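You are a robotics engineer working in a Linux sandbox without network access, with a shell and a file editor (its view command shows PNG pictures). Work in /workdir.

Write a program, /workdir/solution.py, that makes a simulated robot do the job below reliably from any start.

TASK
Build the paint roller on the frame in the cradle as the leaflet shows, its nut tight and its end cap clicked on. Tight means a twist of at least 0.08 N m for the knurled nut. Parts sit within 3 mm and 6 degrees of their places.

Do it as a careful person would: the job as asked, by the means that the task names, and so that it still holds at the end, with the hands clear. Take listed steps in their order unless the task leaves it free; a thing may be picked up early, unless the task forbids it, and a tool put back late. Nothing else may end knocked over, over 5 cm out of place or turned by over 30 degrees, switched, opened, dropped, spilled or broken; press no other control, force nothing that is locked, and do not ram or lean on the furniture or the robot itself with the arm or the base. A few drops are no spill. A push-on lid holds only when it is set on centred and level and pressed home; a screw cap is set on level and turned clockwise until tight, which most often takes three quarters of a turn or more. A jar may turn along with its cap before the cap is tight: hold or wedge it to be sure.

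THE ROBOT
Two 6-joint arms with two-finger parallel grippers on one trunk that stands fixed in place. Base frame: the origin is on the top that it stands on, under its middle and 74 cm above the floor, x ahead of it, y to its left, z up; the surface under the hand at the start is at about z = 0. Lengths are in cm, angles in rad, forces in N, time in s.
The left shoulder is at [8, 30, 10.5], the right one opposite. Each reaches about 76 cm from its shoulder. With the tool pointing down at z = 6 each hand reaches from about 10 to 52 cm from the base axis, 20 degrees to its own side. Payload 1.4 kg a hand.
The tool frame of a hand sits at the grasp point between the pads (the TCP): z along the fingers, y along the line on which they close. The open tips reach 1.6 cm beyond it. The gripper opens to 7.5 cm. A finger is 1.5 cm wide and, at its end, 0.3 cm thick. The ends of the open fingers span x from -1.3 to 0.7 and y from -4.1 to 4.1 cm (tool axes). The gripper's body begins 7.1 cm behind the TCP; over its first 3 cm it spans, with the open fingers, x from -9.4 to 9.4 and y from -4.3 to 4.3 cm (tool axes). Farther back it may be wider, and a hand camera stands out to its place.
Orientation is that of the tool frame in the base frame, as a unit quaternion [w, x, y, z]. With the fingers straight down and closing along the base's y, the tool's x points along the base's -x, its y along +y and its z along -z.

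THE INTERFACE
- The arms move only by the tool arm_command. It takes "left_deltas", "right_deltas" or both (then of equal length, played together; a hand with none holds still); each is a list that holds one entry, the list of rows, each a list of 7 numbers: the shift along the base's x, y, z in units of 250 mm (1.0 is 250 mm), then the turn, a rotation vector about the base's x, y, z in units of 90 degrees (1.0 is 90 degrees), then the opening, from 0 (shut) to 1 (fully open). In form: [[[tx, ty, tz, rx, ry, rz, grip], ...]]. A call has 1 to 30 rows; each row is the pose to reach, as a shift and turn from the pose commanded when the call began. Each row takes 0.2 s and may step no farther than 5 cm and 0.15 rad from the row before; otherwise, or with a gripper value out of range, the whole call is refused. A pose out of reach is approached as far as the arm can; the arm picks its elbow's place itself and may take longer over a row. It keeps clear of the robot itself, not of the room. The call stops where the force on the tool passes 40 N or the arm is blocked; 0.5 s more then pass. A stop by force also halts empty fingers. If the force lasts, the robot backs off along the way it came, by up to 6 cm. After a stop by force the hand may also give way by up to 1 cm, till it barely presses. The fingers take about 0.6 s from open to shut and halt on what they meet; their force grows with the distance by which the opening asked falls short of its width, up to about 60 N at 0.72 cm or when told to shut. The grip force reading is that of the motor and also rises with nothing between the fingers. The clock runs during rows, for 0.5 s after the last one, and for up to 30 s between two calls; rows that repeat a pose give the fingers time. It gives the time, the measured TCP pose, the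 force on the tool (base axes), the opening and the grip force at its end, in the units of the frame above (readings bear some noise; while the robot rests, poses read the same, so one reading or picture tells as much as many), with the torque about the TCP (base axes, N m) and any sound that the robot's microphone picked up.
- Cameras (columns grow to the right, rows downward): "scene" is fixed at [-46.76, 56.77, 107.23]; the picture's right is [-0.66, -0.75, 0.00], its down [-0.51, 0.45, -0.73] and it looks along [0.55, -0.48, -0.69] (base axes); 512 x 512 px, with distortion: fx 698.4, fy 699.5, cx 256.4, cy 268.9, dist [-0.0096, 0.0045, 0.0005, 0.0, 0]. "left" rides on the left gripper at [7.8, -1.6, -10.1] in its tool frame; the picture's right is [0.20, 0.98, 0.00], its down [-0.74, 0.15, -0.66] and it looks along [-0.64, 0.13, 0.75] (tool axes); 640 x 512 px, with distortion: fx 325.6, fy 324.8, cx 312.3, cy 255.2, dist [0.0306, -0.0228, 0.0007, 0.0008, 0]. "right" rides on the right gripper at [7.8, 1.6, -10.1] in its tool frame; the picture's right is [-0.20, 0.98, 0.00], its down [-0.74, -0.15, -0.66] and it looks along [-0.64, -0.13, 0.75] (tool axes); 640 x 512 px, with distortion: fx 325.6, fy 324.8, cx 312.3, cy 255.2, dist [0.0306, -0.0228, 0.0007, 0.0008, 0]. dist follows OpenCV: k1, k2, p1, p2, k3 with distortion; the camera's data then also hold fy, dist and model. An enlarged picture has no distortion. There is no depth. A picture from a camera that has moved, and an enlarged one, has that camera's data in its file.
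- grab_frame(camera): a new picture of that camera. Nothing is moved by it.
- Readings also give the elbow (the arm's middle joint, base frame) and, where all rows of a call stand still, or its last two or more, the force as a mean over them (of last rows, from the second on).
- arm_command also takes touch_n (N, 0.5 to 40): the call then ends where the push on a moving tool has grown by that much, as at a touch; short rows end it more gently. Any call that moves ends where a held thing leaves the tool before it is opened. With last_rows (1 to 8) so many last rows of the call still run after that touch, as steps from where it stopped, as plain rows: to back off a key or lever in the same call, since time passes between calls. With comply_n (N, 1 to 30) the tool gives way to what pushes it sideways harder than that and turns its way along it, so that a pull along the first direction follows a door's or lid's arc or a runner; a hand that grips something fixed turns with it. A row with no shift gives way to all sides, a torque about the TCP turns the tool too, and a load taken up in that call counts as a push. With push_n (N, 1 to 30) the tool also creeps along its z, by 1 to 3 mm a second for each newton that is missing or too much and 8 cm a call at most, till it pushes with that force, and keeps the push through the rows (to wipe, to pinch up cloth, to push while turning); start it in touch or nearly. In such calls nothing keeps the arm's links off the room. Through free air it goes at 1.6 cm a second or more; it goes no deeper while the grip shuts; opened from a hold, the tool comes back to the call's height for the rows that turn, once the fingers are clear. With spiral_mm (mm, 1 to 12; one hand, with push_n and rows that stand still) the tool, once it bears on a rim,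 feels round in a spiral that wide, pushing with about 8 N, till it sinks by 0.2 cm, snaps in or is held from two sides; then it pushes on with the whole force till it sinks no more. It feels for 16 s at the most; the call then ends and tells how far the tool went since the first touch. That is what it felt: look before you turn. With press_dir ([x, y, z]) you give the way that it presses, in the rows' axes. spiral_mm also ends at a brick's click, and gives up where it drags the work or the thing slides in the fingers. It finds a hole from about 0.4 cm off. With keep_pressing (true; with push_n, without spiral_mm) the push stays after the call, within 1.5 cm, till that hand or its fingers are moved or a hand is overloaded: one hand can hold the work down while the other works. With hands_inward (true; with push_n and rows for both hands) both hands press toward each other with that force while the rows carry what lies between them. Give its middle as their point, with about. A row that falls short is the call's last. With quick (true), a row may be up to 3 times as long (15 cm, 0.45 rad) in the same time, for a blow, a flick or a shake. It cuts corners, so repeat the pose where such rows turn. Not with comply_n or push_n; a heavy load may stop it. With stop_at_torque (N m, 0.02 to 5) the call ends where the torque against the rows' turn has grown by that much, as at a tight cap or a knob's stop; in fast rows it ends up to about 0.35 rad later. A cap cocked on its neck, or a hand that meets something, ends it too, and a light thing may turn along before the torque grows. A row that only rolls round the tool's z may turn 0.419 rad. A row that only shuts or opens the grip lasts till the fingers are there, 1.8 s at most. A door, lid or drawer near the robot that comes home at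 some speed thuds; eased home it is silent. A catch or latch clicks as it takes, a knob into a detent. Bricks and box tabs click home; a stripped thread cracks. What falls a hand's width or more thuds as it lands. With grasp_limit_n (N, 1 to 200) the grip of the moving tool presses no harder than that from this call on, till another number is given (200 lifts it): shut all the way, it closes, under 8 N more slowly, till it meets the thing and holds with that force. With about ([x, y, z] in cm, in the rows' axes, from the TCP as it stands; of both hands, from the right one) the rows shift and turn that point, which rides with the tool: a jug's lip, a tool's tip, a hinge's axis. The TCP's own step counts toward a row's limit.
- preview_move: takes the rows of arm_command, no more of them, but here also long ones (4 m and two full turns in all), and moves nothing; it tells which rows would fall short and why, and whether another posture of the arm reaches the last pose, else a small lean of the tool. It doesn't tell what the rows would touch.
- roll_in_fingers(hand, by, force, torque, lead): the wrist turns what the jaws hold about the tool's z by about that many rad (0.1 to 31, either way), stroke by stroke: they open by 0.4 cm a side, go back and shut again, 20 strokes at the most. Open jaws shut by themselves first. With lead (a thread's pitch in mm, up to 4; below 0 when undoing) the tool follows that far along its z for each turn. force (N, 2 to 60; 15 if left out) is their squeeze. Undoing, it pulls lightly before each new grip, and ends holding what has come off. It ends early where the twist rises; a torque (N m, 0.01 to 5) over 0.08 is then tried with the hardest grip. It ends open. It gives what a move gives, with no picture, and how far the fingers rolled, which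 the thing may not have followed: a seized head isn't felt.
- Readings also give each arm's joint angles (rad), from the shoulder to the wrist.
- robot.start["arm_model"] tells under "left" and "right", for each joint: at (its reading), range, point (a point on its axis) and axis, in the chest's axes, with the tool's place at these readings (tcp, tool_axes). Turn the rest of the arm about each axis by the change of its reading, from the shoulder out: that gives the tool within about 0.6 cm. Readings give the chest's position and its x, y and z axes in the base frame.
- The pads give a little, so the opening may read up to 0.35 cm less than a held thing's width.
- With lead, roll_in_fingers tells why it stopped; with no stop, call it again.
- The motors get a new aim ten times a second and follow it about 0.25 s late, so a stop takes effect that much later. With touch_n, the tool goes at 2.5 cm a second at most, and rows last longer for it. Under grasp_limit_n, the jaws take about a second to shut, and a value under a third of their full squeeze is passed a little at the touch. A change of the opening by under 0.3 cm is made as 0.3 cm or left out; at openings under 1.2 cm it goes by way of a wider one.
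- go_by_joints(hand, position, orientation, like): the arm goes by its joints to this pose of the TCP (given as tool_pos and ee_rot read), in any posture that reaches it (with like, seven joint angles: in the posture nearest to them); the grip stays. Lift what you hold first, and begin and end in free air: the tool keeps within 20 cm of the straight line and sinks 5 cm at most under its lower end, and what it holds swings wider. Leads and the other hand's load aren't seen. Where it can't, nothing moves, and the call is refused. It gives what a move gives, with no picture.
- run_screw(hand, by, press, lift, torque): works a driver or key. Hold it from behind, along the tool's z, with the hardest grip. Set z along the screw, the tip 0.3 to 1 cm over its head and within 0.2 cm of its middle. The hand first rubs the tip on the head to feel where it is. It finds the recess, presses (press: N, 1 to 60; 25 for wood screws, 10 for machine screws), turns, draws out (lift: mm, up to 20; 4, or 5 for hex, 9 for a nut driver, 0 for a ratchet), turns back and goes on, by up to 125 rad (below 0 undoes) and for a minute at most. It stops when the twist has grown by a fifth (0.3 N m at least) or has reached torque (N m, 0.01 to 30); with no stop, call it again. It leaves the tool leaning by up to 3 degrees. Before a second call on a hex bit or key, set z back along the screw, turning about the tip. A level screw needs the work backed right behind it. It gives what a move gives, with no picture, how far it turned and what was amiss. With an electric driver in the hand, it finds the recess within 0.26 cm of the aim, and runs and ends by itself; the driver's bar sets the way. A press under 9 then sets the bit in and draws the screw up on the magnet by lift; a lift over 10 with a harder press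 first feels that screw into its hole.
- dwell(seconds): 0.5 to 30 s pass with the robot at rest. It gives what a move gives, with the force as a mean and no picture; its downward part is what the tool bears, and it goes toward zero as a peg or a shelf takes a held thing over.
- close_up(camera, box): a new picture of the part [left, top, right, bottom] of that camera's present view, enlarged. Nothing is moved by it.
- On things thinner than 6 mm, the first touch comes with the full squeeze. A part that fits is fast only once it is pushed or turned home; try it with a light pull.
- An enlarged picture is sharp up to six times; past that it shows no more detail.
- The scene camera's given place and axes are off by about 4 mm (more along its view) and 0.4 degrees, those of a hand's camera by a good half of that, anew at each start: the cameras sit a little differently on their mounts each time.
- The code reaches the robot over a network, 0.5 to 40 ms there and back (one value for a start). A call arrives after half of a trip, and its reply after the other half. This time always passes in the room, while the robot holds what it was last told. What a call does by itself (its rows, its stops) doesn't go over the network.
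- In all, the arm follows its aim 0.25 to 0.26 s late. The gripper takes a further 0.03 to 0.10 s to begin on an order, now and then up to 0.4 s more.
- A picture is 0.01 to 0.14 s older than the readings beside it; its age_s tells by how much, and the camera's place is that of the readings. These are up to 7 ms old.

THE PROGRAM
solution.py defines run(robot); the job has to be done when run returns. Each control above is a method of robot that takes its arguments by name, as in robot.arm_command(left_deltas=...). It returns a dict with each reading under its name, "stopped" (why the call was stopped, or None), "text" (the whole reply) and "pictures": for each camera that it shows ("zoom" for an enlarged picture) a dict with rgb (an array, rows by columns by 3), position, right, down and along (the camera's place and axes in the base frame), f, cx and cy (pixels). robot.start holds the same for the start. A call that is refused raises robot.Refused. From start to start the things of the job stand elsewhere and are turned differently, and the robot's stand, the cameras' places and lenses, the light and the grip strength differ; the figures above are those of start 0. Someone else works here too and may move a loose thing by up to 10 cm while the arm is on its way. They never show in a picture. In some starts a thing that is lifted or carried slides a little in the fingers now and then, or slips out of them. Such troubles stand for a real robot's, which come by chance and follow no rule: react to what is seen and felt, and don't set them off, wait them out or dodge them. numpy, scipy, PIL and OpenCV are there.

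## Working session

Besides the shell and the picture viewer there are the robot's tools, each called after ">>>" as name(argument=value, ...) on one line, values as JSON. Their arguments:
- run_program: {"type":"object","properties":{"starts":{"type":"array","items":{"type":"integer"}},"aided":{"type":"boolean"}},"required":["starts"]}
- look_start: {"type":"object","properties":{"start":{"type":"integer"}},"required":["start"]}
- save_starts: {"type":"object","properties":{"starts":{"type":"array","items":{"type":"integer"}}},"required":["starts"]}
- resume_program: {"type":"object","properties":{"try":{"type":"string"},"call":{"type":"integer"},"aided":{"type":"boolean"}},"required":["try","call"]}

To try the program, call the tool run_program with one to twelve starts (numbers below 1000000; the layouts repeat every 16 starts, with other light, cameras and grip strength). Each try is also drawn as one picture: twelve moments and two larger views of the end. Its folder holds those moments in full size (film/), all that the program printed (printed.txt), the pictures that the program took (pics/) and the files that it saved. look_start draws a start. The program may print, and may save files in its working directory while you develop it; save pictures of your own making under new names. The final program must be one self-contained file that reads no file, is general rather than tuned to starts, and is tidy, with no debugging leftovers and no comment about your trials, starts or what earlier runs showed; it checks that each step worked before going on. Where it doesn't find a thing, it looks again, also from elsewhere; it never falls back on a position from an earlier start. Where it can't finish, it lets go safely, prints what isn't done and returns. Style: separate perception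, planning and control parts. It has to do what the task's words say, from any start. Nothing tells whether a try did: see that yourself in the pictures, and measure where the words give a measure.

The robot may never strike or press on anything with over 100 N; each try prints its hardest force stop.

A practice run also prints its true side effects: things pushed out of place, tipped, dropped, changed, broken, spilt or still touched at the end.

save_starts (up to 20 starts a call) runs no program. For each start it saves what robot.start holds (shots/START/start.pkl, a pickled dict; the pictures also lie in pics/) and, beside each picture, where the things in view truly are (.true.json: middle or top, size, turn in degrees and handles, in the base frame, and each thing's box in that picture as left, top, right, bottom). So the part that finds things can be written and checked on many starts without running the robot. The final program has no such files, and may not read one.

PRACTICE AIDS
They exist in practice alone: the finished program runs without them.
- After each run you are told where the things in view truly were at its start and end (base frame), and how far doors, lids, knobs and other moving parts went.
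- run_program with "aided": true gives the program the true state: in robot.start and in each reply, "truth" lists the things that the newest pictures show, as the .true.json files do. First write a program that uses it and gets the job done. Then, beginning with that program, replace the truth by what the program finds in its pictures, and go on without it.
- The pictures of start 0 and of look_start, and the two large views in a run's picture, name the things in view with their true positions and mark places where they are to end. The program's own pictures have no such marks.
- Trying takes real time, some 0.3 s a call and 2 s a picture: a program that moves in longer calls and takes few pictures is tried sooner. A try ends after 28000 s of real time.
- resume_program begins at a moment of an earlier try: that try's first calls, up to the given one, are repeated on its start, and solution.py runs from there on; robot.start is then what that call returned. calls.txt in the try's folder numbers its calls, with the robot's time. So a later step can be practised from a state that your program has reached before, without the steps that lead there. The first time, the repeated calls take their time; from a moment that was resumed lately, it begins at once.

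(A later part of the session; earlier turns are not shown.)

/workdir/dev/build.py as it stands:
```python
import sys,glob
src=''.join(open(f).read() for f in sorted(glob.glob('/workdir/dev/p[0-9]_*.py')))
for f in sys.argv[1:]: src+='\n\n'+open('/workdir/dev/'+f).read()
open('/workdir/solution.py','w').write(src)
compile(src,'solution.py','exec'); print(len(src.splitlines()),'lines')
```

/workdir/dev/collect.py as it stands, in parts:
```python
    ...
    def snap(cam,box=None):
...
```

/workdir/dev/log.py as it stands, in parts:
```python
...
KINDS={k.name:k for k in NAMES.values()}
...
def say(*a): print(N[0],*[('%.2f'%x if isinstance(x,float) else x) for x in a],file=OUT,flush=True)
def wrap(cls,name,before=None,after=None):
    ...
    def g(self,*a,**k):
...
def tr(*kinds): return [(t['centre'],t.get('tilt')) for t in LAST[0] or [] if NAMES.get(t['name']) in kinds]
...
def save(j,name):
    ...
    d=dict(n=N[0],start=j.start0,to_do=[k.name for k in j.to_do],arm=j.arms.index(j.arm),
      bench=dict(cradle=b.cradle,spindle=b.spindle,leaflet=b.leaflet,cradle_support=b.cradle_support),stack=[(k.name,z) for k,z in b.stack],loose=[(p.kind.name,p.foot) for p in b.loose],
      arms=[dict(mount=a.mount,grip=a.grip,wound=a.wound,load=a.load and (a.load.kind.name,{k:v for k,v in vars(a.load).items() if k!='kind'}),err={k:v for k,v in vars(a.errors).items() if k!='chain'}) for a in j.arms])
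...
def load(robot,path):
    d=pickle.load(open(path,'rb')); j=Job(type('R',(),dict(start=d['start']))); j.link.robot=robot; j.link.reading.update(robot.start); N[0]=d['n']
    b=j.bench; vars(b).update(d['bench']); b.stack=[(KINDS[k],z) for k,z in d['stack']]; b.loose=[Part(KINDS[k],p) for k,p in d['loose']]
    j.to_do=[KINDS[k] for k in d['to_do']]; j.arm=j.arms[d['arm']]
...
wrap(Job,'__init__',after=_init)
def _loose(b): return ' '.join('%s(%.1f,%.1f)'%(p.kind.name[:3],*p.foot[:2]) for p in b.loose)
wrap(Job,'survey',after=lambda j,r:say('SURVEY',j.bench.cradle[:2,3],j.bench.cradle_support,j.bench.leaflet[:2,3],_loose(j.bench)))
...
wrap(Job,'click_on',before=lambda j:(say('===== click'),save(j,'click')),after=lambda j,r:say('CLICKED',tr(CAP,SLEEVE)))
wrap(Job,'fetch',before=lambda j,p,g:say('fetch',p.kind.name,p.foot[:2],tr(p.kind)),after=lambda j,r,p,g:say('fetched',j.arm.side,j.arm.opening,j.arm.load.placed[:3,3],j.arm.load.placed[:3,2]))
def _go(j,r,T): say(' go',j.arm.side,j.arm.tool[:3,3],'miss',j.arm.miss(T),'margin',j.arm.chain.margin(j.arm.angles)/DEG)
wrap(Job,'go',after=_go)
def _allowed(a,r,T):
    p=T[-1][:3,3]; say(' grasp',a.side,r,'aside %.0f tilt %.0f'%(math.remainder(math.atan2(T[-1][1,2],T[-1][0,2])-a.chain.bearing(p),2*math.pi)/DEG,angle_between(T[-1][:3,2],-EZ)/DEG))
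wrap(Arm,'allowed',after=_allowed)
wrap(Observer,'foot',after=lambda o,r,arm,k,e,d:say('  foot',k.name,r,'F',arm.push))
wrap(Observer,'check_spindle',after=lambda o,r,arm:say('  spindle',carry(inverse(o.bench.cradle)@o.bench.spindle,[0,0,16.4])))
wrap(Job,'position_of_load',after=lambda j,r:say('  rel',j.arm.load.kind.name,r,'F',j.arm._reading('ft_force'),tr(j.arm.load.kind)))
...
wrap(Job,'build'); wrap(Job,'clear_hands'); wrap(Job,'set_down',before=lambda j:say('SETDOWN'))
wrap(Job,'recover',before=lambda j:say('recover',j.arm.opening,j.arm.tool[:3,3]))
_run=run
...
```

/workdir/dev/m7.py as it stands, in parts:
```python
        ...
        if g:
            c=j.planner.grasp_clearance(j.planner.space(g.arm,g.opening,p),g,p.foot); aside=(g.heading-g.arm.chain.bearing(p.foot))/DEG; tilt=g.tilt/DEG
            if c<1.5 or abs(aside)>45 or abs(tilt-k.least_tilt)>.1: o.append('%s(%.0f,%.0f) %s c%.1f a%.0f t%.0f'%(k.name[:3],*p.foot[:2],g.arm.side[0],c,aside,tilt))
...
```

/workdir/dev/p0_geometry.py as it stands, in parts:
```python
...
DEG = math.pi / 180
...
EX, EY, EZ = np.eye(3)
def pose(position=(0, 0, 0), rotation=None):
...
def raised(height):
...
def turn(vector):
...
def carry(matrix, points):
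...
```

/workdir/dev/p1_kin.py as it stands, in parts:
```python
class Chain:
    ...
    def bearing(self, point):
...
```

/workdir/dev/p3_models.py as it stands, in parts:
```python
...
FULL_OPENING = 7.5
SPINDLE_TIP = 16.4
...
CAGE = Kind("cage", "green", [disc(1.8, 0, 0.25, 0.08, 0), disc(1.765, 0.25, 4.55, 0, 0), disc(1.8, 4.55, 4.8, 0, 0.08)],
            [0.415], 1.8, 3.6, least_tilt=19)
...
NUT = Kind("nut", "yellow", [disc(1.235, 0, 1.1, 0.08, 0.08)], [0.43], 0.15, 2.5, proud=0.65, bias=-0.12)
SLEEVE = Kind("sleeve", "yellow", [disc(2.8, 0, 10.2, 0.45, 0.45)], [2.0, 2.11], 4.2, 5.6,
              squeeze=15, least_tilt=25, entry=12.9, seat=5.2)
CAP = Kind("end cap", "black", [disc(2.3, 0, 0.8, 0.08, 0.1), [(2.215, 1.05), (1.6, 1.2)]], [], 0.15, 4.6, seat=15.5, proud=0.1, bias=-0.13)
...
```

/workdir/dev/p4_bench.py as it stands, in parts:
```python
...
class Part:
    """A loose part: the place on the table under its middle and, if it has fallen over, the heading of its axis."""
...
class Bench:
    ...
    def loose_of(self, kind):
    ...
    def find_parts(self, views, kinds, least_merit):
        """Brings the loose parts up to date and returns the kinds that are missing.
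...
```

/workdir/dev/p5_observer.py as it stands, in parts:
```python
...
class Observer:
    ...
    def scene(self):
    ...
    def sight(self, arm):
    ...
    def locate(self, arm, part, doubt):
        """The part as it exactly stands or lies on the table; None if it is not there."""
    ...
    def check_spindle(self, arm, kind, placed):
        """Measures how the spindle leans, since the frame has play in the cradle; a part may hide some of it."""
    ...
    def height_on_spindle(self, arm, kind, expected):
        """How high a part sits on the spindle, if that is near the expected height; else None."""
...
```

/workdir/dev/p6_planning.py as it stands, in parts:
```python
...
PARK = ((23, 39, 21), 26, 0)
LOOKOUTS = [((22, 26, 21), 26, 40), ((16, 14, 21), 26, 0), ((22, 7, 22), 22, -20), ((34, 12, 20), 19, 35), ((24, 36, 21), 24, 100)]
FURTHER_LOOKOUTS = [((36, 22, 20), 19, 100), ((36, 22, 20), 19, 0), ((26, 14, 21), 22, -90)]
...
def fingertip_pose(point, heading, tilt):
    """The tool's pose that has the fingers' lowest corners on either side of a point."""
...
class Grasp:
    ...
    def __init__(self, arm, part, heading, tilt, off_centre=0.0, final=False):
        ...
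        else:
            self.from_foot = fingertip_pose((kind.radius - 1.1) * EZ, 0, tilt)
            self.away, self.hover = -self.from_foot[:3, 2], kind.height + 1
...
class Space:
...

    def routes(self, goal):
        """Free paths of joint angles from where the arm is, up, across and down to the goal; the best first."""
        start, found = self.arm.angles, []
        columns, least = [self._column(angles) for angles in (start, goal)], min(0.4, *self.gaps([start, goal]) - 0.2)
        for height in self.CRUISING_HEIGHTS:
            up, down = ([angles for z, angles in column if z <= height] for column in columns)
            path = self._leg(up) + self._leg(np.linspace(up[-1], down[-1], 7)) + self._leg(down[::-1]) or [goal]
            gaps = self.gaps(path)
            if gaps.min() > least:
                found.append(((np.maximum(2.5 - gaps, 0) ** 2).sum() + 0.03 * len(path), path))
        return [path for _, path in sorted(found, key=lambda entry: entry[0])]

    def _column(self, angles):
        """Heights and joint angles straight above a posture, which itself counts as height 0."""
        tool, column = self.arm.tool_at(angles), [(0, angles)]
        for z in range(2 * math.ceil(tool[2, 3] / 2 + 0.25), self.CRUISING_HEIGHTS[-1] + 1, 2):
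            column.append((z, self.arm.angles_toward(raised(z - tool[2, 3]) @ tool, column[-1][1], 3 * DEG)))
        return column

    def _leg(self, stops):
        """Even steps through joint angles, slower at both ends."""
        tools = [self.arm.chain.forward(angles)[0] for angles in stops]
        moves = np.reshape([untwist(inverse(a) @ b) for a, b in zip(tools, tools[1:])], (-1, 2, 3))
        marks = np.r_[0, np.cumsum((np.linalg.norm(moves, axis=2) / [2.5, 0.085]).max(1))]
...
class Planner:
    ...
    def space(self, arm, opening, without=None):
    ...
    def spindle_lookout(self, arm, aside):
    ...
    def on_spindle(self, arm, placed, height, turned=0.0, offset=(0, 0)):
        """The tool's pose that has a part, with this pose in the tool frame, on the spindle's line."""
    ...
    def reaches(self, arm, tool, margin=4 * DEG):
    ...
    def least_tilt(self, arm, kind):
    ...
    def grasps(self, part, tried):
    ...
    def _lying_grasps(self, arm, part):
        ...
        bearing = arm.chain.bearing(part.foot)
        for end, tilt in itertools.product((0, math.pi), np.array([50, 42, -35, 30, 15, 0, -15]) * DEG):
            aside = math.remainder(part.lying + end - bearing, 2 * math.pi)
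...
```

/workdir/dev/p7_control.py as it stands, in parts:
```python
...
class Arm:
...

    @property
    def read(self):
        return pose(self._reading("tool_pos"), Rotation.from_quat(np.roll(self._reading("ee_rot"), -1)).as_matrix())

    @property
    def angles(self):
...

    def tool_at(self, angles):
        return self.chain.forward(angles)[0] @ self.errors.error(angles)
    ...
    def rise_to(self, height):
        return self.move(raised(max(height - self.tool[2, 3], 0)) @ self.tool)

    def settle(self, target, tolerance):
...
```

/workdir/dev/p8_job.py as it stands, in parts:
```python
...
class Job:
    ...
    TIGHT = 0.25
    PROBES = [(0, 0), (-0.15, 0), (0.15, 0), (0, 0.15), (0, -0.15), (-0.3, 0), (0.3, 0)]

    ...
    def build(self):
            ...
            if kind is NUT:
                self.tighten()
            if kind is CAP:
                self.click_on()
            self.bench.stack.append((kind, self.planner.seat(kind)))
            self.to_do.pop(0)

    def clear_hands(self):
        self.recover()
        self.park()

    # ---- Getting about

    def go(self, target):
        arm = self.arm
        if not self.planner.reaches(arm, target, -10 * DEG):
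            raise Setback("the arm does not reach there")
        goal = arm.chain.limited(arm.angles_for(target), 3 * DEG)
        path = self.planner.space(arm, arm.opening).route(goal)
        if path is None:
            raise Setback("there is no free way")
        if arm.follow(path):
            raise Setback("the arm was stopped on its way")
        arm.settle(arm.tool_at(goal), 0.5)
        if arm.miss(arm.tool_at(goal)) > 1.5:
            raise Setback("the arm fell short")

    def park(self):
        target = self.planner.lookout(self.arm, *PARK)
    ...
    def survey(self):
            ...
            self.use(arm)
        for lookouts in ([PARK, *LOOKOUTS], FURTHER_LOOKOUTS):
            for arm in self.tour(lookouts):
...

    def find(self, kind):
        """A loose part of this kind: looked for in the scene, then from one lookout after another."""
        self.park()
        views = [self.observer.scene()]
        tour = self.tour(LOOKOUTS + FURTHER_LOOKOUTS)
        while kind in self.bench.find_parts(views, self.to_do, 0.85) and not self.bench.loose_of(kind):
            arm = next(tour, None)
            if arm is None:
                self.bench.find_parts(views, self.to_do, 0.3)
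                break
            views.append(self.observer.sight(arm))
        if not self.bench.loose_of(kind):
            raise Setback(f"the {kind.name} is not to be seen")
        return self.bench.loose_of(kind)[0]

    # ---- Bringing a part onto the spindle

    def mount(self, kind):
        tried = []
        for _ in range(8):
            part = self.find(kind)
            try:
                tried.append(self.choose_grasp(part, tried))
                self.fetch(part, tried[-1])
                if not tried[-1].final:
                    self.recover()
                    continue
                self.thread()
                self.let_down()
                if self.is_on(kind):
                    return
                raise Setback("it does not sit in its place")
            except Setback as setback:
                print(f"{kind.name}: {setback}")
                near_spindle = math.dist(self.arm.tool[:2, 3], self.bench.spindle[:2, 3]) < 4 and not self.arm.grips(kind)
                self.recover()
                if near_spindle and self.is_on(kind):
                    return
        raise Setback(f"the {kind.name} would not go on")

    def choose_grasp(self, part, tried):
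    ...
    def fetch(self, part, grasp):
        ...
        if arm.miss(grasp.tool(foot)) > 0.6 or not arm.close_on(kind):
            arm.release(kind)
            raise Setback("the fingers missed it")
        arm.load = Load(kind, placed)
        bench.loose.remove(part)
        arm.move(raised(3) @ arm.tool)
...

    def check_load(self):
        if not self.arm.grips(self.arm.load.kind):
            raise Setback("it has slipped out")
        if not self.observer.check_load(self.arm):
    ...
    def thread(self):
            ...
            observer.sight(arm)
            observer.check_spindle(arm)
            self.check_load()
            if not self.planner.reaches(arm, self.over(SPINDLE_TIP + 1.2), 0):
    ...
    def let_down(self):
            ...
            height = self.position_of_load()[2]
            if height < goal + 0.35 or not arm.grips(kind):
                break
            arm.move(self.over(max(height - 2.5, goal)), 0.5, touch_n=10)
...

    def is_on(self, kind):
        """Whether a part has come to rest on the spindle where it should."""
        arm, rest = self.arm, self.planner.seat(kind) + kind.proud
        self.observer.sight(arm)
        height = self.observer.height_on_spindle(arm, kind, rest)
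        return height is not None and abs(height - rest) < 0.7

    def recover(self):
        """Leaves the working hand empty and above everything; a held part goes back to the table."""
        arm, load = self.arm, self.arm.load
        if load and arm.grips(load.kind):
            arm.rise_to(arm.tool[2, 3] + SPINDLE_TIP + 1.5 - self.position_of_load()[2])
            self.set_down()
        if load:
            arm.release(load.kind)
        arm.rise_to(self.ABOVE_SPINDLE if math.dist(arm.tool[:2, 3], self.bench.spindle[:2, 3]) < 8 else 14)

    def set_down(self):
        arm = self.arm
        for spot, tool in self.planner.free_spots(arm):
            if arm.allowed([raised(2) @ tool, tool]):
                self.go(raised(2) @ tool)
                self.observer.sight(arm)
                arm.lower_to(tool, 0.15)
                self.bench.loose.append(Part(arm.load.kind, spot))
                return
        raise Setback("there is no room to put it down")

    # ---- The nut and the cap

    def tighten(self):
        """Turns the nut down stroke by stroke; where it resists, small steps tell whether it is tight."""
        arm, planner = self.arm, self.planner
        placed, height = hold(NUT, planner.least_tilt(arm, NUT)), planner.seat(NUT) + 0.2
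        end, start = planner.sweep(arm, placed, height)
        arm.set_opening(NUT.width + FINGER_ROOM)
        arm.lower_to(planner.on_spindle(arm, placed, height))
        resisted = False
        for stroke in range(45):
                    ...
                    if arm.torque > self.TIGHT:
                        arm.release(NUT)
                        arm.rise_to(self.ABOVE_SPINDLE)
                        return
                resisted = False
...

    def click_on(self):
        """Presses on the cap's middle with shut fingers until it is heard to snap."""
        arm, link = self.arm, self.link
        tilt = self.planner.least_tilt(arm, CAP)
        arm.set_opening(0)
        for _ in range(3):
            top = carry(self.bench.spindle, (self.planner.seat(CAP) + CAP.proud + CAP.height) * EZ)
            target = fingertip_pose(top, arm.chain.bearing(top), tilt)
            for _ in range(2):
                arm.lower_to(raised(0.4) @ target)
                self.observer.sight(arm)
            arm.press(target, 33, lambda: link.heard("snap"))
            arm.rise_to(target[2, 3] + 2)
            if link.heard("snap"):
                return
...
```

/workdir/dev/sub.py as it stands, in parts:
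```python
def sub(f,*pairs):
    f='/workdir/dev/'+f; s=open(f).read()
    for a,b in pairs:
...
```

```bash
cd /workdir && cat > /tmp/e2.py <<'EOF'
import sys; sys.path.insert(0,'/workdir/dev')
from sub import *
between('p6_planning.py','    def routes(self','    def _leg(','''    def routes(self, goal):
        """Free paths of joint angles from where the arm is, up, across and down to the goal; the best first."""
        ends = [self.arm.angles, goal]
        least = min(0.4, *self.gaps(ends) - 0.2)
        for slope in (0, 0.7):
            columns, found = [self._column(angles, slope) for angles in ends], []
            for height in self.CRUISING_HEIGHTS:
                up, down = ([angles for z, angles in column if z <= height] for column in columns)
                path = self._leg(up) + self._leg(np.linspace(up[-1], down[-1], 7)) + self._leg(down[::-1]) or [goal]
                gaps = self.gaps(path)
                if gaps.min() > least:
                    found.append(((np.maximum(2.5 - gaps, 0) ** 2).sum() + 0.03 * len(path), path))
            yield from (path for _, path in sorted(found, key=lambda entry: entry[0]))

    def _column(self, angles, slope):
        """Heights and joint angles above a posture, which counts as height 0, sloping away from the shoulder."""
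        tool, column = self.arm.tool_at(angles), [(0, angles)]
        upward = turn(self.arm.chain.bearing(tool[:3, 3]) * EZ) @ [slope, 0, 1]
        for z in range(2 * math.ceil(tool[2, 3] / 2 + 0.25), self.CRUISING_HEIGHTS[-1] + 1, 2):
            column.append((z, self.arm.angles_toward(pose((z - tool[2, 3]) * upward) @ tool, column[-1][1], 3 * DEG)))
        return column

''')
sub('p7_control.py',
('''        return self.move(raised(max(height - self.tool[2, 3], 0)) @ self.tool)
''','''        if height > self.tool[2, 3] + 0.7:
            self.move(raised(height - self.tool[2, 3]) @ self.tool)
'''),
('''    def tool_at(self''','''    @property
    def laden(self):
        return self.load is not None and self.grips(self.load.kind)

    def tool_at(self'''))
sub('p8_job.py',
("PROBES = [(0, 0), (-0.15, 0), (0.15, 0), (0, 0.15), (0, -0.15), (-0.3, 0), (0.3, 0)]","PROBES = [(0, 0), (0.15, 0), (-0.15, 0), (0, 0), (0.3, 0), (-0.3, 0), (0.05, 0.15), (0.05, -0.15)]"),
('''                self.tighten()
''','''                self.persist(self.tighten, "tighten the nut")
'''),
('''                self.click_on()
''','''                self.persist(self.click_on, "click the end cap on")
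'''),
('''    def clear_hands(self):
        self.recover()
        self.park()
''','''    def persist(self, step, aim):
        for _ in range(4):
            try:
                return step()
            except Setback as setback:
                print(f"Trying to {aim}: {setback}.")
                self.recover()
        raise Setback(f"could not {aim}")

    def clear_hands(self):
        self.recover()
        self.park()
'''),
("for lookouts in ([PARK, *LOOKOUTS], FURTHER_LOOKOUTS):","for lookouts in (LOOKOUTS, FURTHER_LOOKOUTS):"))
between('p8_job.py','    def go(self','    def park(','''    def go(self, target):
        arm = self.arm
        if not self.planner.reaches(arm, target, -15 * DEG):
            raise Setback("the arm does not reach there")
        goal = arm.angles_toward(target, margin=3 * DEG)
        path = next(filter(arm.allowed, self.planner.space(arm, arm.opening).routes(goal)), None)
        if path is None:
            raise Setback("there is no free way")
        if arm.follow(path):
            raise Setback("the arm was stopped on its way")
        arm.settle(arm.tool_at(goal), 0.5)
        if arm.miss(arm.tool_at(goal)) > 1.5:
            raise Setback("the arm fell short")

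''')
between('p8_job.py','    def find(self','    def check_load','''    def find(self, kind):
        """A loose part of this kind.  While any part is missing in the scene, one lookout after another is tried."""
        self.park()
        views, tour = [self.observer.scene()], self.tour(LOOKOUTS + FURTHER_LOOKOUTS)
        while self.bench.find_parts(views, self.to_do, 0.85):
            arm = next(tour, None)
            if arm is None:
                self.bench.find_parts(views, self.to_do, 0.3)
                break
            views.append(self.observer.sight(arm))
        self.park()
        if not self.bench.loose_of(kind):
            raise Setback("it is not to be seen")
        return self.bench.loose_of(kind)[0]

    # ---- Bringing a part onto the spindle

    def mount(self, kind):
        tried, offered = [], False
        for _ in range(12):
            try:
                offered = offered and not self.arm.laden
                self.recover()
                if offered and self.is_on(kind):
                    return
                part, offered = self.find(kind), False
                tried.append(self.choose_grasp(part, tried))
                self.fetch(part, tried[-1])
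                if tried[-1].final:
                    offered = True
                    self.thread()
                    self.let_down()
            except Setback as setback:
                print(f"Trying to mount the {kind.name}: {setback}.")
        raise Setback(f"could not mount the {kind.name}")

    def choose_grasp(self, part, tried):
        """The best grasp that the arm is allowed, also if the part turns out to be a little nearer."""
        for grasp in self.planner.grasps(part, tried):
            arm = grasp.arm
            nearer = pose(turn(arm.chain.bearing(part.foot) * EZ) @ -EX)
            tools = [shift @ grasp.tool(part, distance) for shift in (np.eye(4), nearer) for distance in (grasp.hover, 0)]
            if arm.allowed([arm.angles_toward(tool) for tool in tools]):
                return grasp
        raise Setback("there is no room to take it")

    def fetch(self, part, grasp):
        arm, bench = grasp.arm, self.bench
        self.use(arm)
        arm.set_opening(grasp.opening)
        self.go(grasp.tool(part, grasp.hover))
        bench.find_parts([self.observer.sight(arm)], self.to_do, 0.85)
        part = next(filter(part.matches, bench.loose), None)
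        if part is None:
            raise Setback("it has been moved")
        seen = self.observer.locate(arm, part, 0.3)
        if seen is None:
            bench.loose.remove(part)
            bench.mistaken.append(part)
            raise Setback("it is not where it seemed to be")
        part.foot, part.lying = seen.foot * [1, 1, 0], seen.lying
        if self.planner.grasp_clearance(self.planner.space(arm, grasp.opening, part), grasp, seen) < 0.1:
            raise Setback("something is in the way")
        self.take(seen, grasp)
        bench.loose.remove(part)
        arm.move(raised(3) @ arm.tool)
        self.check_load()

    def take(self, part, grasp):
        """Brings the fingers down around a part, correcting by sight, and closes them."""
        arm, kind = self.arm, part.kind
        arm.settle(grasp.tool(part, grasp.hover), 0.4)
        for height in (0.6, 0, 0, 0):
            arm.lower_to(raised(height) @ grasp.tool(part))
            part = self.observer.locate(arm, part, 0.12)
            if part is None:
                raise Setback("it has gone from under the hand")
            if arm.miss(grasp.tool(part)) < 0.2:
                break
        load = grasp.load(part, arm.tool)
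        if arm.miss(grasp.tool(part)) > 0.6 or not arm.close_on(kind):
            arm.release(kind)
            raise Setback("the fingers missed it")
        arm.load = load

''')
sub('p8_job.py',("        if not self.arm.grips(self.arm.load.kind):\n            raise Setback(\"it has slipped out\")","        if not self.arm.laden:\n            raise Setback(\"it has slipped out\")"),
("            observer.check_spindle(arm)\n","            observer.check_spindle(arm, kind, arm.tool @ arm.load.placed)\n"),
("or not arm.grips(kind):\n                break","or not arm.laden:\n                break"),
("        arm.release(kind)\n        arm.rise_to(self.ABOVE_SPINDLE)\n\n    def is_on","        arm.release(kind)\n\n    def is_on"))
between('p8_job.py','    def is_on(','    # ---- The nut','''    def is_on(self, kind):
        """Whether a part has come to rest on the spindle where it should."""
        arm, rest = self.arm, self.planner.seat(kind) + kind.proud
        arm.set_opening(FULL_OPENING)
        for aside in np.array([0, -25, 25]) * DEG:
            self.go(self.planner.spindle_lookout(arm, aside))
            self.observer.sight(arm)
            height = self.observer.height_on_spindle(arm, kind, rest)
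            if height is not None and abs(height - rest) < 0.7:
                return True
        return False

    def recover(self):
        """Leaves the working hand empty and above everything; a held part goes back to the table."""
        arm = self.arm
        if arm.laden:
            if self.at_spindle():
                arm.rise_to(arm.tool[2, 3] + SPINDLE_TIP + 1.5 - self.position_of_load()[2])
            self.set_down()
        if arm.load:
            arm.release(arm.load.kind)
        arm.rise_to(self.ABOVE_SPINDLE if self.at_spindle() else 13)

    def at_spindle(self):
        return math.dist(self.arm.tool[:2, 3], self.bench.spindle[:2, 3]) < 3.5

    def set_down(self):
        arm = self.arm
        for part, tool in self.planner.free_spots(arm):
            if arm.allowed([arm.angles_toward(raised(height) @ tool) for height in (2, 0)]):
                self.go(raised(2) @ tool)
                self.observer.sight(arm)
                arm.lower_to(tool, 0.15)
                self.bench.loose.append(part)
                return
        raise Setback("there is no room to put it down")

''')
sub('p8_job.py',
("        arm.lower_to(planner.on_spindle(arm, placed, height))\n","        self.go(planner.on_spindle(arm, placed, SPINDLE_TIP + 1))\n        self.observer.sight(arm)\n        arm.lower_to(planner.on_spindle(arm, placed, height))\n"),
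("                        arm.release(NUT)\n                        arm.rise_to(self.ABOVE_SPINDLE)\n                        return","                        arm.release(NUT)\n                        return"))
between('p8_job.py','    def click_on(','\n\ndef run','''    def click_on(self):
        """Presses on the cap's middle with shut fingers until it is heard to snap."""
        arm, link = self.arm, self.link
        top = carry(self.bench.spindle, (self.planner.seat(CAP) + CAP.proud + CAP.height) * EZ)
        target = fingertip_pose(top, arm.chain.bearing(top), self.planner.least_tilt(arm, CAP))
        arm.set_opening(0)
        self.go(raised(2) @ target)
        for _ in range(2):
            arm.lower_to(raised(0.4) @ target)
            self.observer.sight(arm)
        arm.press(target, 33, lambda: link.heard("snap"))
        if not link.heard("snap"):
            raise Setback("it did not click")
''')
# dev layer
sub('log.py',
("loose=[(p.kind.name,p.foot) for p in b.loose]","loose=[(p.kind.name,p.foot,p.lying) for p in b.loose]"),
("b.loose=[Part(KINDS[k],p) for k,p in d['loose']]","b.loose=[Part(KINDS[k],*p) for k,*p in d['loose']]"),
("'%s(%.1f,%.1f)'%(p.kind.name[:3],*p.foot[:2]) for","'%s(%.1f,%.1f%s)'%(p.kind.name[:3],*p.foot[:2],'' if p.lying is None else ' L%.0f'%(p.lying/DEG)) for"),
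("say('fetch',p.kind.name,p.foot[:2],tr(p.kind))","say('fetch',p.kind.name,p.foot[:2],p.lying,tr(p.kind),g.arm.side,'aside %.0f tilt %.0f'%((g.heading-g.arm.chain.bearing(p.foot))/DEG,g.tilt/DEG))"),
("wrap(Observer,'foot',after=lambda o,r,arm,k,e,d:say('  foot',k.name,r,'F',arm.push))","wrap(Observer,'locate',after=lambda o,r,arm,p,d:say('  foot',p.kind.name,r and r.foot,r and r.lying,'F',arm.push))"),
("after=lambda o,r,arm:say('  spindle'","after=lambda o,r,*a:say('  spindle'"))
between('log.py','def _allowed','wrap(Observer,\'locate\'','')
sub('log.py',("wrap(Job,'recover',before=lambda j:say('recover',j.arm.opening,j.arm.tool[:3,3]))","wrap(Job,'recover'); wrap(Job,'choose_grasp'); wrap(Job,'find')"))
EOF
python3 /tmp/e2.py && python3 dev/build.py log.py && cat > dev/m11.py <<'EOF'
# offline: can a lying part be stood up?
import sys; sys.path.insert(0,'/workdir/dev')
from dv import *
L=load('p0','p1','p2','p3','p4','p5','p6','p7','p8'); globals().update(L)
st=pickle.load(open('/workdir/shots/5/start.pkl','rb')); j=Job(type('R',(),dict(start=st))); b=j.bench
b.cradle=b.spindle=pose([25,1,0]); b.leaflet=pose([52,0,0])
for kind in (SLEEVE,CAGE):
  for foot in ((18,29),(25,20),(30,12),(40,20),(16,10),(33,28)):
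    o=[]
    for h in range(0,180,30):
        p=Part(kind,np.array([*foot,0.]),h*DEG); s=''
        for n in range(3):
            b.loose=[p]; g=next(j.planner.grasps(p,[]),None)
            if g is None: s+='NOGRASP'; break
            a=g.arm; a.load=g.load(p,g.tool(p)); b.loose=[]; a.link.reading[a.side+'_width']=kind.width
            r=next(j.planner.free_spots(a),None); a.load=None
            s+='%s%.0f/%.0f'%(a.side[0],math.remainder(g.heading-a.chain.bearing(p.foot),6.283)/DEG,g.tilt/DEG)
            if r is None: s+='NOSPOT'; break
            p=r[0]
            if p.lying is None: s+='U'; break
            s+='>'
        o.append(s)
    print(kind.name,foot,' '.join(o),flush=True)
EOF
time python3 dev/m11.py
```

```text
1772 lines
sleeve (18, 29) l5/30>l0/42U l35/-35U l65/-35U l-85/-35U l-55/-35U l-25/-35U
sleeve (25, 20) l28/42U l58/42U l88/-35U l-62/42U l-32/42U l-2/42U
sleeve (30, 12) l37/42U l67/42U l-83/42U l-53/42U l-23/42U l7/42U
sleeve (40, 20) l16/42U l46/42U l76/15>l0/42U l-74/42U l-44/42U l-14/42U
sleeve (16, 10) r-76/42U l93/-35U l-57/42U l-27/42U l3/42U l33/42U
sleeve (33, 28) l4/42U l34/42U l64/42U l-86/42U l-56/42U l-26/42U
cage (18, 29) l5/-35>l0/42>l0/42> l35/42>l0/42>l0/42> l65/-35>l0/42>l0/42> l-85/-35>l0/42>l0/42> l-55/42>l0/42>l0/42> l-25/42>l0/42>l0/42>
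cage (25, 20) l28/42>l0/42>l0/42> l58/42>l0/42>l0/42> l88/-35>l0/42>l0/42> l-62/42>l0/42>l0/42> l-32/42>l0/42>l0/42> l-2/42>l0/42>l0/42>
cage (30, 12) l37/42>l0/42>l0/42> l67/-35>l0/42>l0/42> l-83/42>l0/42>l0/42> l-53/42>l0/42>l0/42> l-23/42>l0/42>l0/42> l7/42>l0/42>l0/42>
cage (40, 20) l16/42>l0/42>l0/42> l46/42>l0/42>l0/42> l76/-35>l0/42>l0/42> l-74/42>l0/42>l0/42> l-44/42>l0/42>l0/42> l-14/42>l0/42>l0/42>
cage (16, 10) r-76/42>r0/42>r0/42> l-87/42>l0/42>l0/42> l-57/42>l0/42>l0/42> l-27/42>l0/42>l0/42> l3/42>l0/42>l0/42> l33/42>l0/42>l0/42>
cage (33, 28) l4/42>l0/42>l0/42> l34/42>l0/42>l0/42> l64/42>l0/42>l0/42> l-86/42>l0/42>l0/42> l-56/42>l0/42>l0/42> l-26/42>l0/42>l0/42>
real	0m23.847s
user	0m23.632s
sys	0m0.348s
```

```bash
cd /workdir && python3 - <<'EOF'
import sys; sys.path.insert(0,'/workdir/dev')
from sub import *
sub('p6_planning.py',("np.array([50, 42, -35, 30, 15, 0, -15])","np.array([46, -35, 30, 15, 0, -15])"))
EOF
time python3 dev/m11.py; sed -i 's/grasp_clearance(j.planner.space(g.arm,g.opening,p),g,p.foot)/grasp_clearance(j.planner.space(g.arm,g.opening,p),g,p)/' dev/m7.py; time python3 dev/m7.py
```

```text
sleeve (18, 29) l5/30>l0/46U l35/-35U l65/-35U l-85/-35U l-55/-35U l-25/-35U
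sleeve (25, 20) l28/46U l58/46U l88/-35U l-62/46U l-32/46U l-2/46U
sleeve (30, 12) l37/46U l67/46U l-83/46U l-53/46U l-23/46U l7/46U
sleeve (40, 20) l16/46U l46/46U l76/15>l0/46U l-74/46U l-44/46U l-14/46U
sleeve (16, 10) r-76/46U l93/-35U l-57/46U l-27/46U l3/46U l33/46U
sleeve (33, 28) l4/46U l34/46U l64/46U l-86/-35U l-56/46U l-26/46U
cage (18, 29) l5/-35>l0/46>l0/46> l35/-35>l0/46>l0/46> l65/-35>l0/46>l0/46> l-85/-35>l0/46>l0/46> l-55/-35>l0/46>l0/46> l-25/-35>l0/46>l0/46>
cage (25, 20) l28/46>l0/46>l0/46> l58/46>l0/46>l0/46> l88/-35>l0/46>l0/46> l-62/46>l0/46>l0/46> l-32/46>l0/46>l0/46> l-2/46>l0/46>l0/46>
cage (30, 12) l37/46>l0/46>l0/46> l67/-35>l0/46>l0/46> l-83/46>l0/46>l0/46> l-53/46>l0/46>l0/46> l-23/46>l0/46>l0/46> l7/46>l0/46>l0/46>
cage (40, 20) l16/46>l0/46>l0/46> l46/46>l0/46>l0/46> l76/-35>l0/46>l0/46> l-74/46>l0/46>l0/46> l-44/46>l0/46>l0/46> l-14/46>l0/46>l0/46>
cage (16, 10) r-76/46>r0/46>r0/46> l93/-35>l0/46>l0/46> l-57/46>l0/46>l0/46> l-27/46>l0/46>l0/46> l3/46>l0/46>l0/46> l33/46>l0/46>l0/46>
cage (33, 28) l4/46>l0/46>l0/46> l34/46>l0/46>l0/46> l64/46>l0/46>l0/46> l-86/46>l0/46>l0/46> l-56/46>l0/46>l0/46> l-26/46>l0/46>l0/46>
0 10s col(20,16) l c1.1 a-15 t16 | cag(9,4) l c0.8 a8 t19 | col(37,7) r c0.3 a45 t16 | nut(20,10) l c2.1 a60 t16
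1 4s col(8,-4) r c1.0 a-8 t16 | end(10,5) l c1.3 a0 t16
2 9s col(20,-6) r c0.6 a-90 t16 | pla(29,-7) r c2.0 a38 t31 | nut(10,-17) r c2.5 a-60 t16 | end(40,-26) r c2.1 a0 t26
3 3s nut(43,-7) r c1.2 a-38 t16
4 2s fla(22,8) l c1.4 a-75 t16
5 5s pla(42,9) l c0.8 a38 t16
6 1s cag(26,26) l c1.6 a60 t19
7 1s 
8 2s pla(46,10) l c1.4 a22 t16 | col(17,3) r c1.2 a8 t16
9 5s col(18,-2) r c1.2 a15 t16 | col(39,-7) r c1.4 a-38 t16 | end(9,-6) l c1.1 a82 t16
10 4s col(48,18) l c1.6 a-60 t16 | nut(39,-6) r c0.9 a-38 t16
11 6s fla(36,17) l c1.5 a-60 t16 | cag(10,1) l c0.6 a-8 t19 | col(37,-6) l c1.0 a45 t16
12 3s col(34,-6) r c1.3 a-38 t16
13 2s col(47,15) l c2.5 a-52 t16 | fla(25,19) l c2.6 a-60 t16
14 3s fla(28,20) l c2.5 a60 t16 | nut(17,2) r c1.2 a8 t16
15 4s pla(39,-7) r c1.0 a-38 t16
real	0m28.321s
user	0m28.133s
sys	0m0.364s

real	1m4.143s
user	1m4.070s
sys	0m0.103s
```

```bash
cd /workdir && python3 - <<'EOF'
import sys; sys.path.insert(0,'/workdir/dev')
from sub import *
sub('p6_planning.py',("fingertip_pose((kind.radius - 1.1) * EZ, 0, tilt)","fingertip_pose(np.array([-1.4 * math.sin(tilt), 0, kind.radius - 1.1]), 0, tilt)"))
EOF
time python3 dev/m11.py | grep cage; cat > dev/r.py <<'EOF'
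def run(robot):
    j=load(robot,'/workdir/runs/025_start5/state_368.pkl')
    for step in (j.build,j.clear_hands):
        try: step()
        except Exception as e: print('stopped',e)
EOF
python3 dev/build.py log.py r.py
```

```text
cage (18, 29) l5/-35U l35/-35U l65/-35U l-85/-35U l-55/-35U l-25/-35U
cage (25, 20) l28/46U l58/46U l88/-35U l-62/46U l-32/46U l-2/46U
cage (30, 12) l37/46U l67/-35U l-83/46U l-53/46U l-23/46U l7/46U
cage (40, 20) l16/46U l46/46U l76/-35U l-74/46U l-44/46U l-14/46U
cage (16, 10) r-76/46U l93/-35U l-57/46U l-27/46U l3/46U l33/46U
cage (33, 28) l4/46U l34/46U l64/46U l-86/-35U l-56/46U l-26/46U
1779 lines
real	0m6.284s
user	0m6.085s
sys	0m0.294s
```

>>> resume_program(try="025_start5", call=368, aided=true)

```text
start 5: the program ran to its end; ended at 983 s after 167 calls; force stops 0; side effects: none; picture: runs/027_start5/film.png
truly, at the start (base frame, cm): spindle collar middle [35.6, 21.5, 0.5], turned 178.0 degrees; spindle collar middle [25.4, -14.9, 0.5], turned 24.0 degrees; flanged roller hub middle [14.3, 5.1, 0.9], turned 94.0 degrees; roller cage middle [38.0, -8.1, 2.4], turned -126.0 degrees; plain roller hub middle [41.8, 8.6, 0.7], turned 79.0 degrees; roller sleeve middle [23.4, 25.0, 5.1], turned -125.0 degrees; knurled nut middle [23.1, 15.0, 0.6], turned -136.0 degrees; roller end cap middle [41.1, -23.6, 0.6], turned -142.0 degrees; folded teal t-shirt middle [33.7, 42.5, 3.1], turned -89.0 degrees; folded teal t-shirt middle [34.0, 42.9, 1.0], turned -91.0 degrees; roller frame middle [36.2, 1.0, 9.3], turned 0.0 degrees; leaflet middle [64.3, 2.0, 13.3], turned -95.0 degrees
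truly, at the end (base frame, cm): flanged roller hub middle [25.0, 1.1, 5.7], turned 109.0 degrees; roller sleeve middle [24.9, 1.3, 10.3], turned 132.0 degrees; knurled nut middle [24.9, 1.3, 14.5], turned -144.0 degrees; roller end cap middle [24.9, 1.3, 16.1], turned -92.0 degrees; folded teal t-shirt middle [33.7, 42.5, 3.1], turned -89.0 degrees; folded teal t-shirt middle [34.0, 42.9, 1.0], turned -91.0 degrees; roller frame middle [36.2, 1.0, 9.3], turned -1.0 degrees
Trying to mount the sleeve: it is not where it seemed to be.
```

```bash
cd /workdir; grep -v "fit " runs/027_start5/out.txt | cut -c1-170 | head -90
```

```text
368 ===== sleeve cpu 1
368 SAVED sleeve
370  go left [22.62 39.27 20.88] miss 0.48 margin 14.03
372   PREVIEW left hand would fall short: row 2, 3, 4 (row 2: the arm would meet the robot's body; short by 3.8 cm and 0.0 rad; no cle
373   PREVIEW left hand would fall short: row 2, 3, 4 (row 2: the arm would meet the robot's body; short by 4.0 cm and 0.0 rad; no cle
374   PREVIEW left hand would fall short: row 2, 4 (row 2: the arm would meet the robot's body; short by 2.0 cm and 0.0 rad; no clear 
375   PREVIEW left hand would fall short: row 2, 4 (row 2: the arm would meet the robot's body; short by 3.2 cm and 0.0 rad; no clear 
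376 fetch sleeve [22.94 24.7 ] None [([18.7, 29.5, 2.8], 90)] left aside 15 tilt 25
379  go left [22.45 24.96 14.15] miss 0.42 margin 23.28
381   foot sleeve None None F 0.80
381 !! fetch it is not where it seemed to be
384  go left [23.03 38.99 21.01] miss 0.03 margin 14.47
385   missing ['sleeve'] end(40.6,-23.7)
388  go left [21.68 25.87 20.81] miss 0.40 margin 10.78
389   missing ['sleeve'] end(40.6,-23.7)
391  go left [16.04 13.83 20.97] miss 0.18 margin 12.59
392   missing ['sleeve'] end(40.6,-23.7)
394  go left [22.3   7.04 22.11] miss 0.33 margin 13.77
395   missing ['sleeve'] end(40.6,-23.7)
397  go left [33.65 11.88 20.01] miss 0.37 margin 14.39
398   missing ['sleeve'] end(40.6,-23.7)
400  go left [23.88 35.81 21.06] miss 0.23 margin 10.73
403  go left [23.28 39.29 20.83] miss 0.44 margin 14.85
404 fetch sleeve [18.15 29.21] 2.09 [([18.7, 29.5, 2.8], 90)] left aside -56 tilt -35
407  go left [21.86 22.83 12.5 ] miss 1.98 margin 2.53
409   foot sleeve [17.76 29.49  0.49] 2.08 F -0.80
413   foot sleeve [17.65 29.33  0.46] 2.08 F 1.00
415   foot sleeve [17.67 29.3   0.48] 2.08 F 0.60
418 fetched left 5.46 [ 5.08 -0.05  3.93] [-0.83  0.01 -0.56]
418 SETDOWN
419   PREVIEW left hand would fall short: row 1, 2 (row 1: the arm would meet the robot's body; short by 3.5 cm and 1.047 rad; no clea
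423  go left [23.81 28.09  8.28] miss 0.26 margin 28.26
425  release F [0.  0.1 0.7] M 0.01
429  go left [23.01 39.06 21.03] miss 0.07 margin 14.67
431   PREVIEW left hand would fall short: row 2, 4 (row 2: the arm would meet the robot's body; short by 2.1 cm and 0.0 rad; no clear 
432   PREVIEW left hand would fall short: row 2, 4 (row 2: the arm would meet the robot's body; short by 0.6 cm and 0.0 rad; no clear 
433 fetch sleeve [24.39 28.24] None [([25.0, 28.5, 5.1], 0)] left aside 22 tilt 25
437  go left [24.54 28.07 13.98] miss 0.40 margin 25.87
439   foot sleeve [24.13 28.28  0.02] None F -1.80
442   foot sleeve [24.18 28.2   0.04] None F 1.80
444   foot sleeve [24.18 28.19 -0.  ] None F 1.20
447 fetched left 5.46 [ 2.22 -0.01  5.21] [-0.43  0.01 -0.9 ]
447 SAVED thread
449  go left [24.14  0.76 24.8 ] miss 0.23 margin 9.94
451   spindle [ 0.02  0.05 16.4 ]
454   rel sleeve [-0.37  0.1  13.39] F [ 2.  -2.   0.7] [([25.0, 1.3, 18.3], 0)]
456   rel sleeve [-0.01 -0.09 13.38] F [ 1.7 -2.3  1.3] [([25.0, 0.9, 18.3], 0)]
459   rel sleeve [-0.14  0.02 12.51] F [ 0.4 -1.6  1.9] [([25.0, 1.1, 17.4], 1)]
459 THREADED
459   rel sleeve [-0.14  0.02 12.51] F [ 0.4 -1.6  1.9] [([25.0, 1.1, 17.4], 1)]
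460   rel sleeve [-0.06 -0.03  9.88] F [ 0.2 -2.1  0.8] [([25.0, 1.1, 17.4], 1)]
461   rel sleeve [0.02 0.08 7.58] F [-0.7  0.   0. ] [([25.0, 1.1, 17.4], 1)]
462   STOP stopped in row 6 (left hand): the force on the tool changed by as much as was asked; the c
462   rel sleeve [-0.14 -0.06  5.4 ] F [-1.4  1.8  2.6] [([25.0, 1.1, 17.4], 1)]
462  release F [-1.4  1.8  2.6] M -0.02
467  go left [22.56  4.03 19.99] miss 0.19 margin 19.55
469   spindle [-0.16  0.02 16.4 ]
470 ON sleeve 0.44 [([25.0, 1.1, 10.3], 1)]
470 ===== end cap cpu 35
470 SAVED end cap
473  go left [22.9  38.9  20.87] miss 0.19 margin 14.42
475 fetch end cap [ 40.59 -23.71] None [([41.1, -23.6, 0.6], 0)] right aside 0 tilt 16
478  go right [ 40.12 -24.06   4.85] miss 0.40 margin 41.25
480   foot end cap [ 40.66 -23.89  -0.07] None F -0.60
482   foot end cap [ 40.66 -23.74  -0.11] None F 2.10
484   foot end cap [ 40.64 -23.73  -0.07] None F 2.30
487 fetched right 4.46 [0.12 0.03 1.81] [-0.28 -0.   -0.96]
487 SAVED thread
489  go right [23.97  0.44 21.12] miss 0.26 margin 2.93
491   spindle [-0.16 -0.09 16.4 ]
494   rel end cap [-0.14 -0.07 16.61] F [2.  3.8 0. ] [([24.8, 0.7, 17.2], 0)]
497   rel end cap [ 0.02  0.13 16.26] F [0.5 1.3 7.3] [([24.8, 0.9, 16.7], 2)]
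500   spindle [-0.07  0.11 16.4 ]
503   rel end cap [-0.31 -0.12 16.74] F [0.9 1.5 0.8] [([24.9, 0.8, 17.3], 2)]
505   rel end cap [-0.02 -0.   17.  ] F [1.8 2.9 1.6] [([24.9, 1.1, 17.6], 1)]
508   rel end cap [ 0.09  0.06 15.7 ] F [2.3 2.6 2.1] [([24.9, 1.2, 16.3], 1)]
508 THREADED
508   rel end cap [ 0.09  0.06 15.7 ] F [2.3 2.6 2.1] [([24.9, 1.2, 16.3], 1)]
508  release F [2.3 2.6 2.1] M 0.03
513  go right [22.4  -2.87 19.78] miss 0.37 margin 15.60
515 ON end cap None [([24.9, 1.2, 16.2], 1)]
517  go right [21.13 -1.05 20.21] miss 0.39 margin 13.78
519 ON end cap 0.14 [([24.9, 1.2, 16.2], 1)]
519 ===== click
519 SAVED click
522  go right [24.66  1.16 20.71] miss 0.27 margin 4.58
532   HEARD snap
533  pressed [24.72  1.09 18.91] [-1.3 -2.2 -2.1]
533 CLICKED [([24.9, 1.2, 10.3], 1), ([24.9, 1.2, 16.2], 1)]
535  go right [ 22.96 -39.15  20.94] miss 0.17 margin 12.49
```

View /workdir/runs/027_start5/film.png

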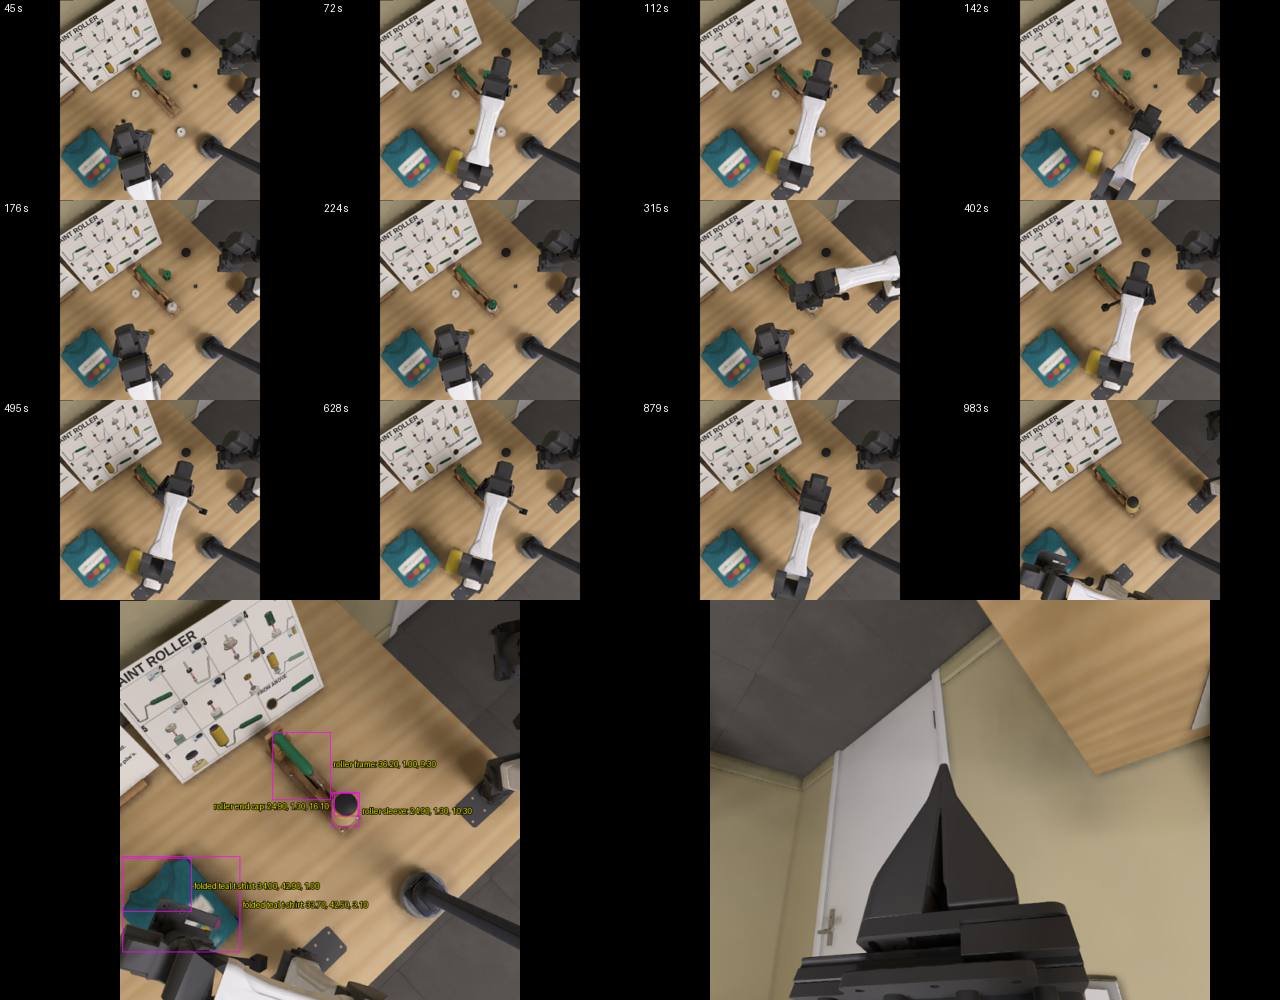

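```bash
cd /workdir && ls shots | sort -n | tr '\n' ' '; cat > dev/d1.py <<'EOF'
import json,glob,sys,os
parts=('spindle collar','flanged roller hub','roller cage','plain roller hub','knurled nut','roller sleeve','roller end cap','roller frame','leaflet')
for s in sorted(map(int,os.listdir('/workdir/shots'))):
    if s<int(sys.argv[1]): continue
    T={}
    for f in glob.glob(f'/workdir/shots/{s}/pics/*.true.json'):
        d=json.load(open(f)); d=d if isinstance(d,list) else d.get('things',d)
        for t in d: T[(t['name'],tuple(t['centre']))]=t
    print(s,'; '.join('%s %s %s'%(t['name'],t['centre'],t.get('size')) for t in T.values() if t['name'] not in parts))
EOF
python3 dev/d1.py 0
```

```text
0 1 2 3 4 5 6 7 8 9 10 11 12 13 14 15 0 folded teal t-shirt [33.7, 42.5, 3.1] [18.9, 22.9, 2.1]; folded teal t-shirt [34.0, 42.9, 1.0] [18.9, 22.9, 2.1]
1 folded teal t-shirt [33.7, 42.5, 3.1] [18.9, 22.9, 2.1]; folded teal t-shirt [34.0, 42.9, 1.0] [18.9, 22.9, 2.1]
2 folded teal t-shirt [28.7, 42.5, 3.1] [18.9, 22.9, 2.1]; folded teal t-shirt [29.0, 42.9, 1.0] [18.9, 22.9, 2.1]
3 folded teal t-shirt [33.7, 42.5, 3.1] [18.9, 22.9, 2.1]; folded teal t-shirt [34.0, 42.9, 1.0] [18.9, 22.9, 2.1]
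4 folded teal t-shirt [33.7, 42.5, 3.1] [18.9, 22.9, 2.1]; folded teal t-shirt [34.0, 42.9, 1.0] [18.9, 22.9, 2.1]
5 folded teal t-shirt [33.7, 42.5, 3.1] [18.9, 22.9, 2.1]; folded teal t-shirt [34.0, 42.9, 1.0] [18.9, 22.9, 2.1]
6 folded teal t-shirt [33.7, 42.5, 3.1] [18.9, 22.9, 2.1]; folded teal t-shirt [34.0, 42.9, 1.0] [18.9, 22.9, 2.1]
7 folded teal t-shirt [33.7, 42.5, 3.1] [18.9, 22.9, 2.1]; folded teal t-shirt [34.0, 42.9, 1.0] [18.9, 22.9, 2.1]
8 folded teal t-shirt [33.7, 42.5, 3.1] [18.9, 22.9, 2.1]; folded teal t-shirt [34.0, 42.9, 1.0] [18.9, 22.9, 2.1]
9 folded teal t-shirt [33.7, 42.5, 3.1] [18.9, 22.9, 2.1]; folded teal t-shirt [34.0, 42.9, 1.0] [18.9, 22.9, 2.1]
10 folded teal t-shirt [33.7, 42.5, 3.1] [18.9, 22.9, 2.1]; folded teal t-shirt [34.0, 42.9, 1.0] [18.9, 22.9, 2.1]
11 folded teal t-shirt [33.7, 42.5, 3.1] [18.9, 22.9, 2.1]; folded teal t-shirt [34.0, 42.9, 1.0] [18.9, 22.9, 2.1]
12 folded teal t-shirt [33.7, 42.5, 3.1] [18.9, 22.9, 2.1]; folded teal t-shirt [34.0, 42.9, 1.0] [18.9, 22.9, 2.1]
13 folded teal t-shirt [33.7, 42.5, 3.1] [18.9, 22.9, 2.1]; folded teal t-shirt [34.0, 42.9, 1.0] [18.9, 22.9, 2.1]
14 folded teal t-shirt [33.7, 42.5, 3.1] [18.9, 22.9, 2.1]; folded teal t-shirt [34.0, 42.9, 1.0] [18.9, 22.9, 2.1]
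15 folded teal t-shirt [33.7, 42.5, 3.1] [18.9, 22.9, 2.1]; folded teal t-shirt [34.0, 42.9, 1.0] [18.9, 22.9, 2.1]
```

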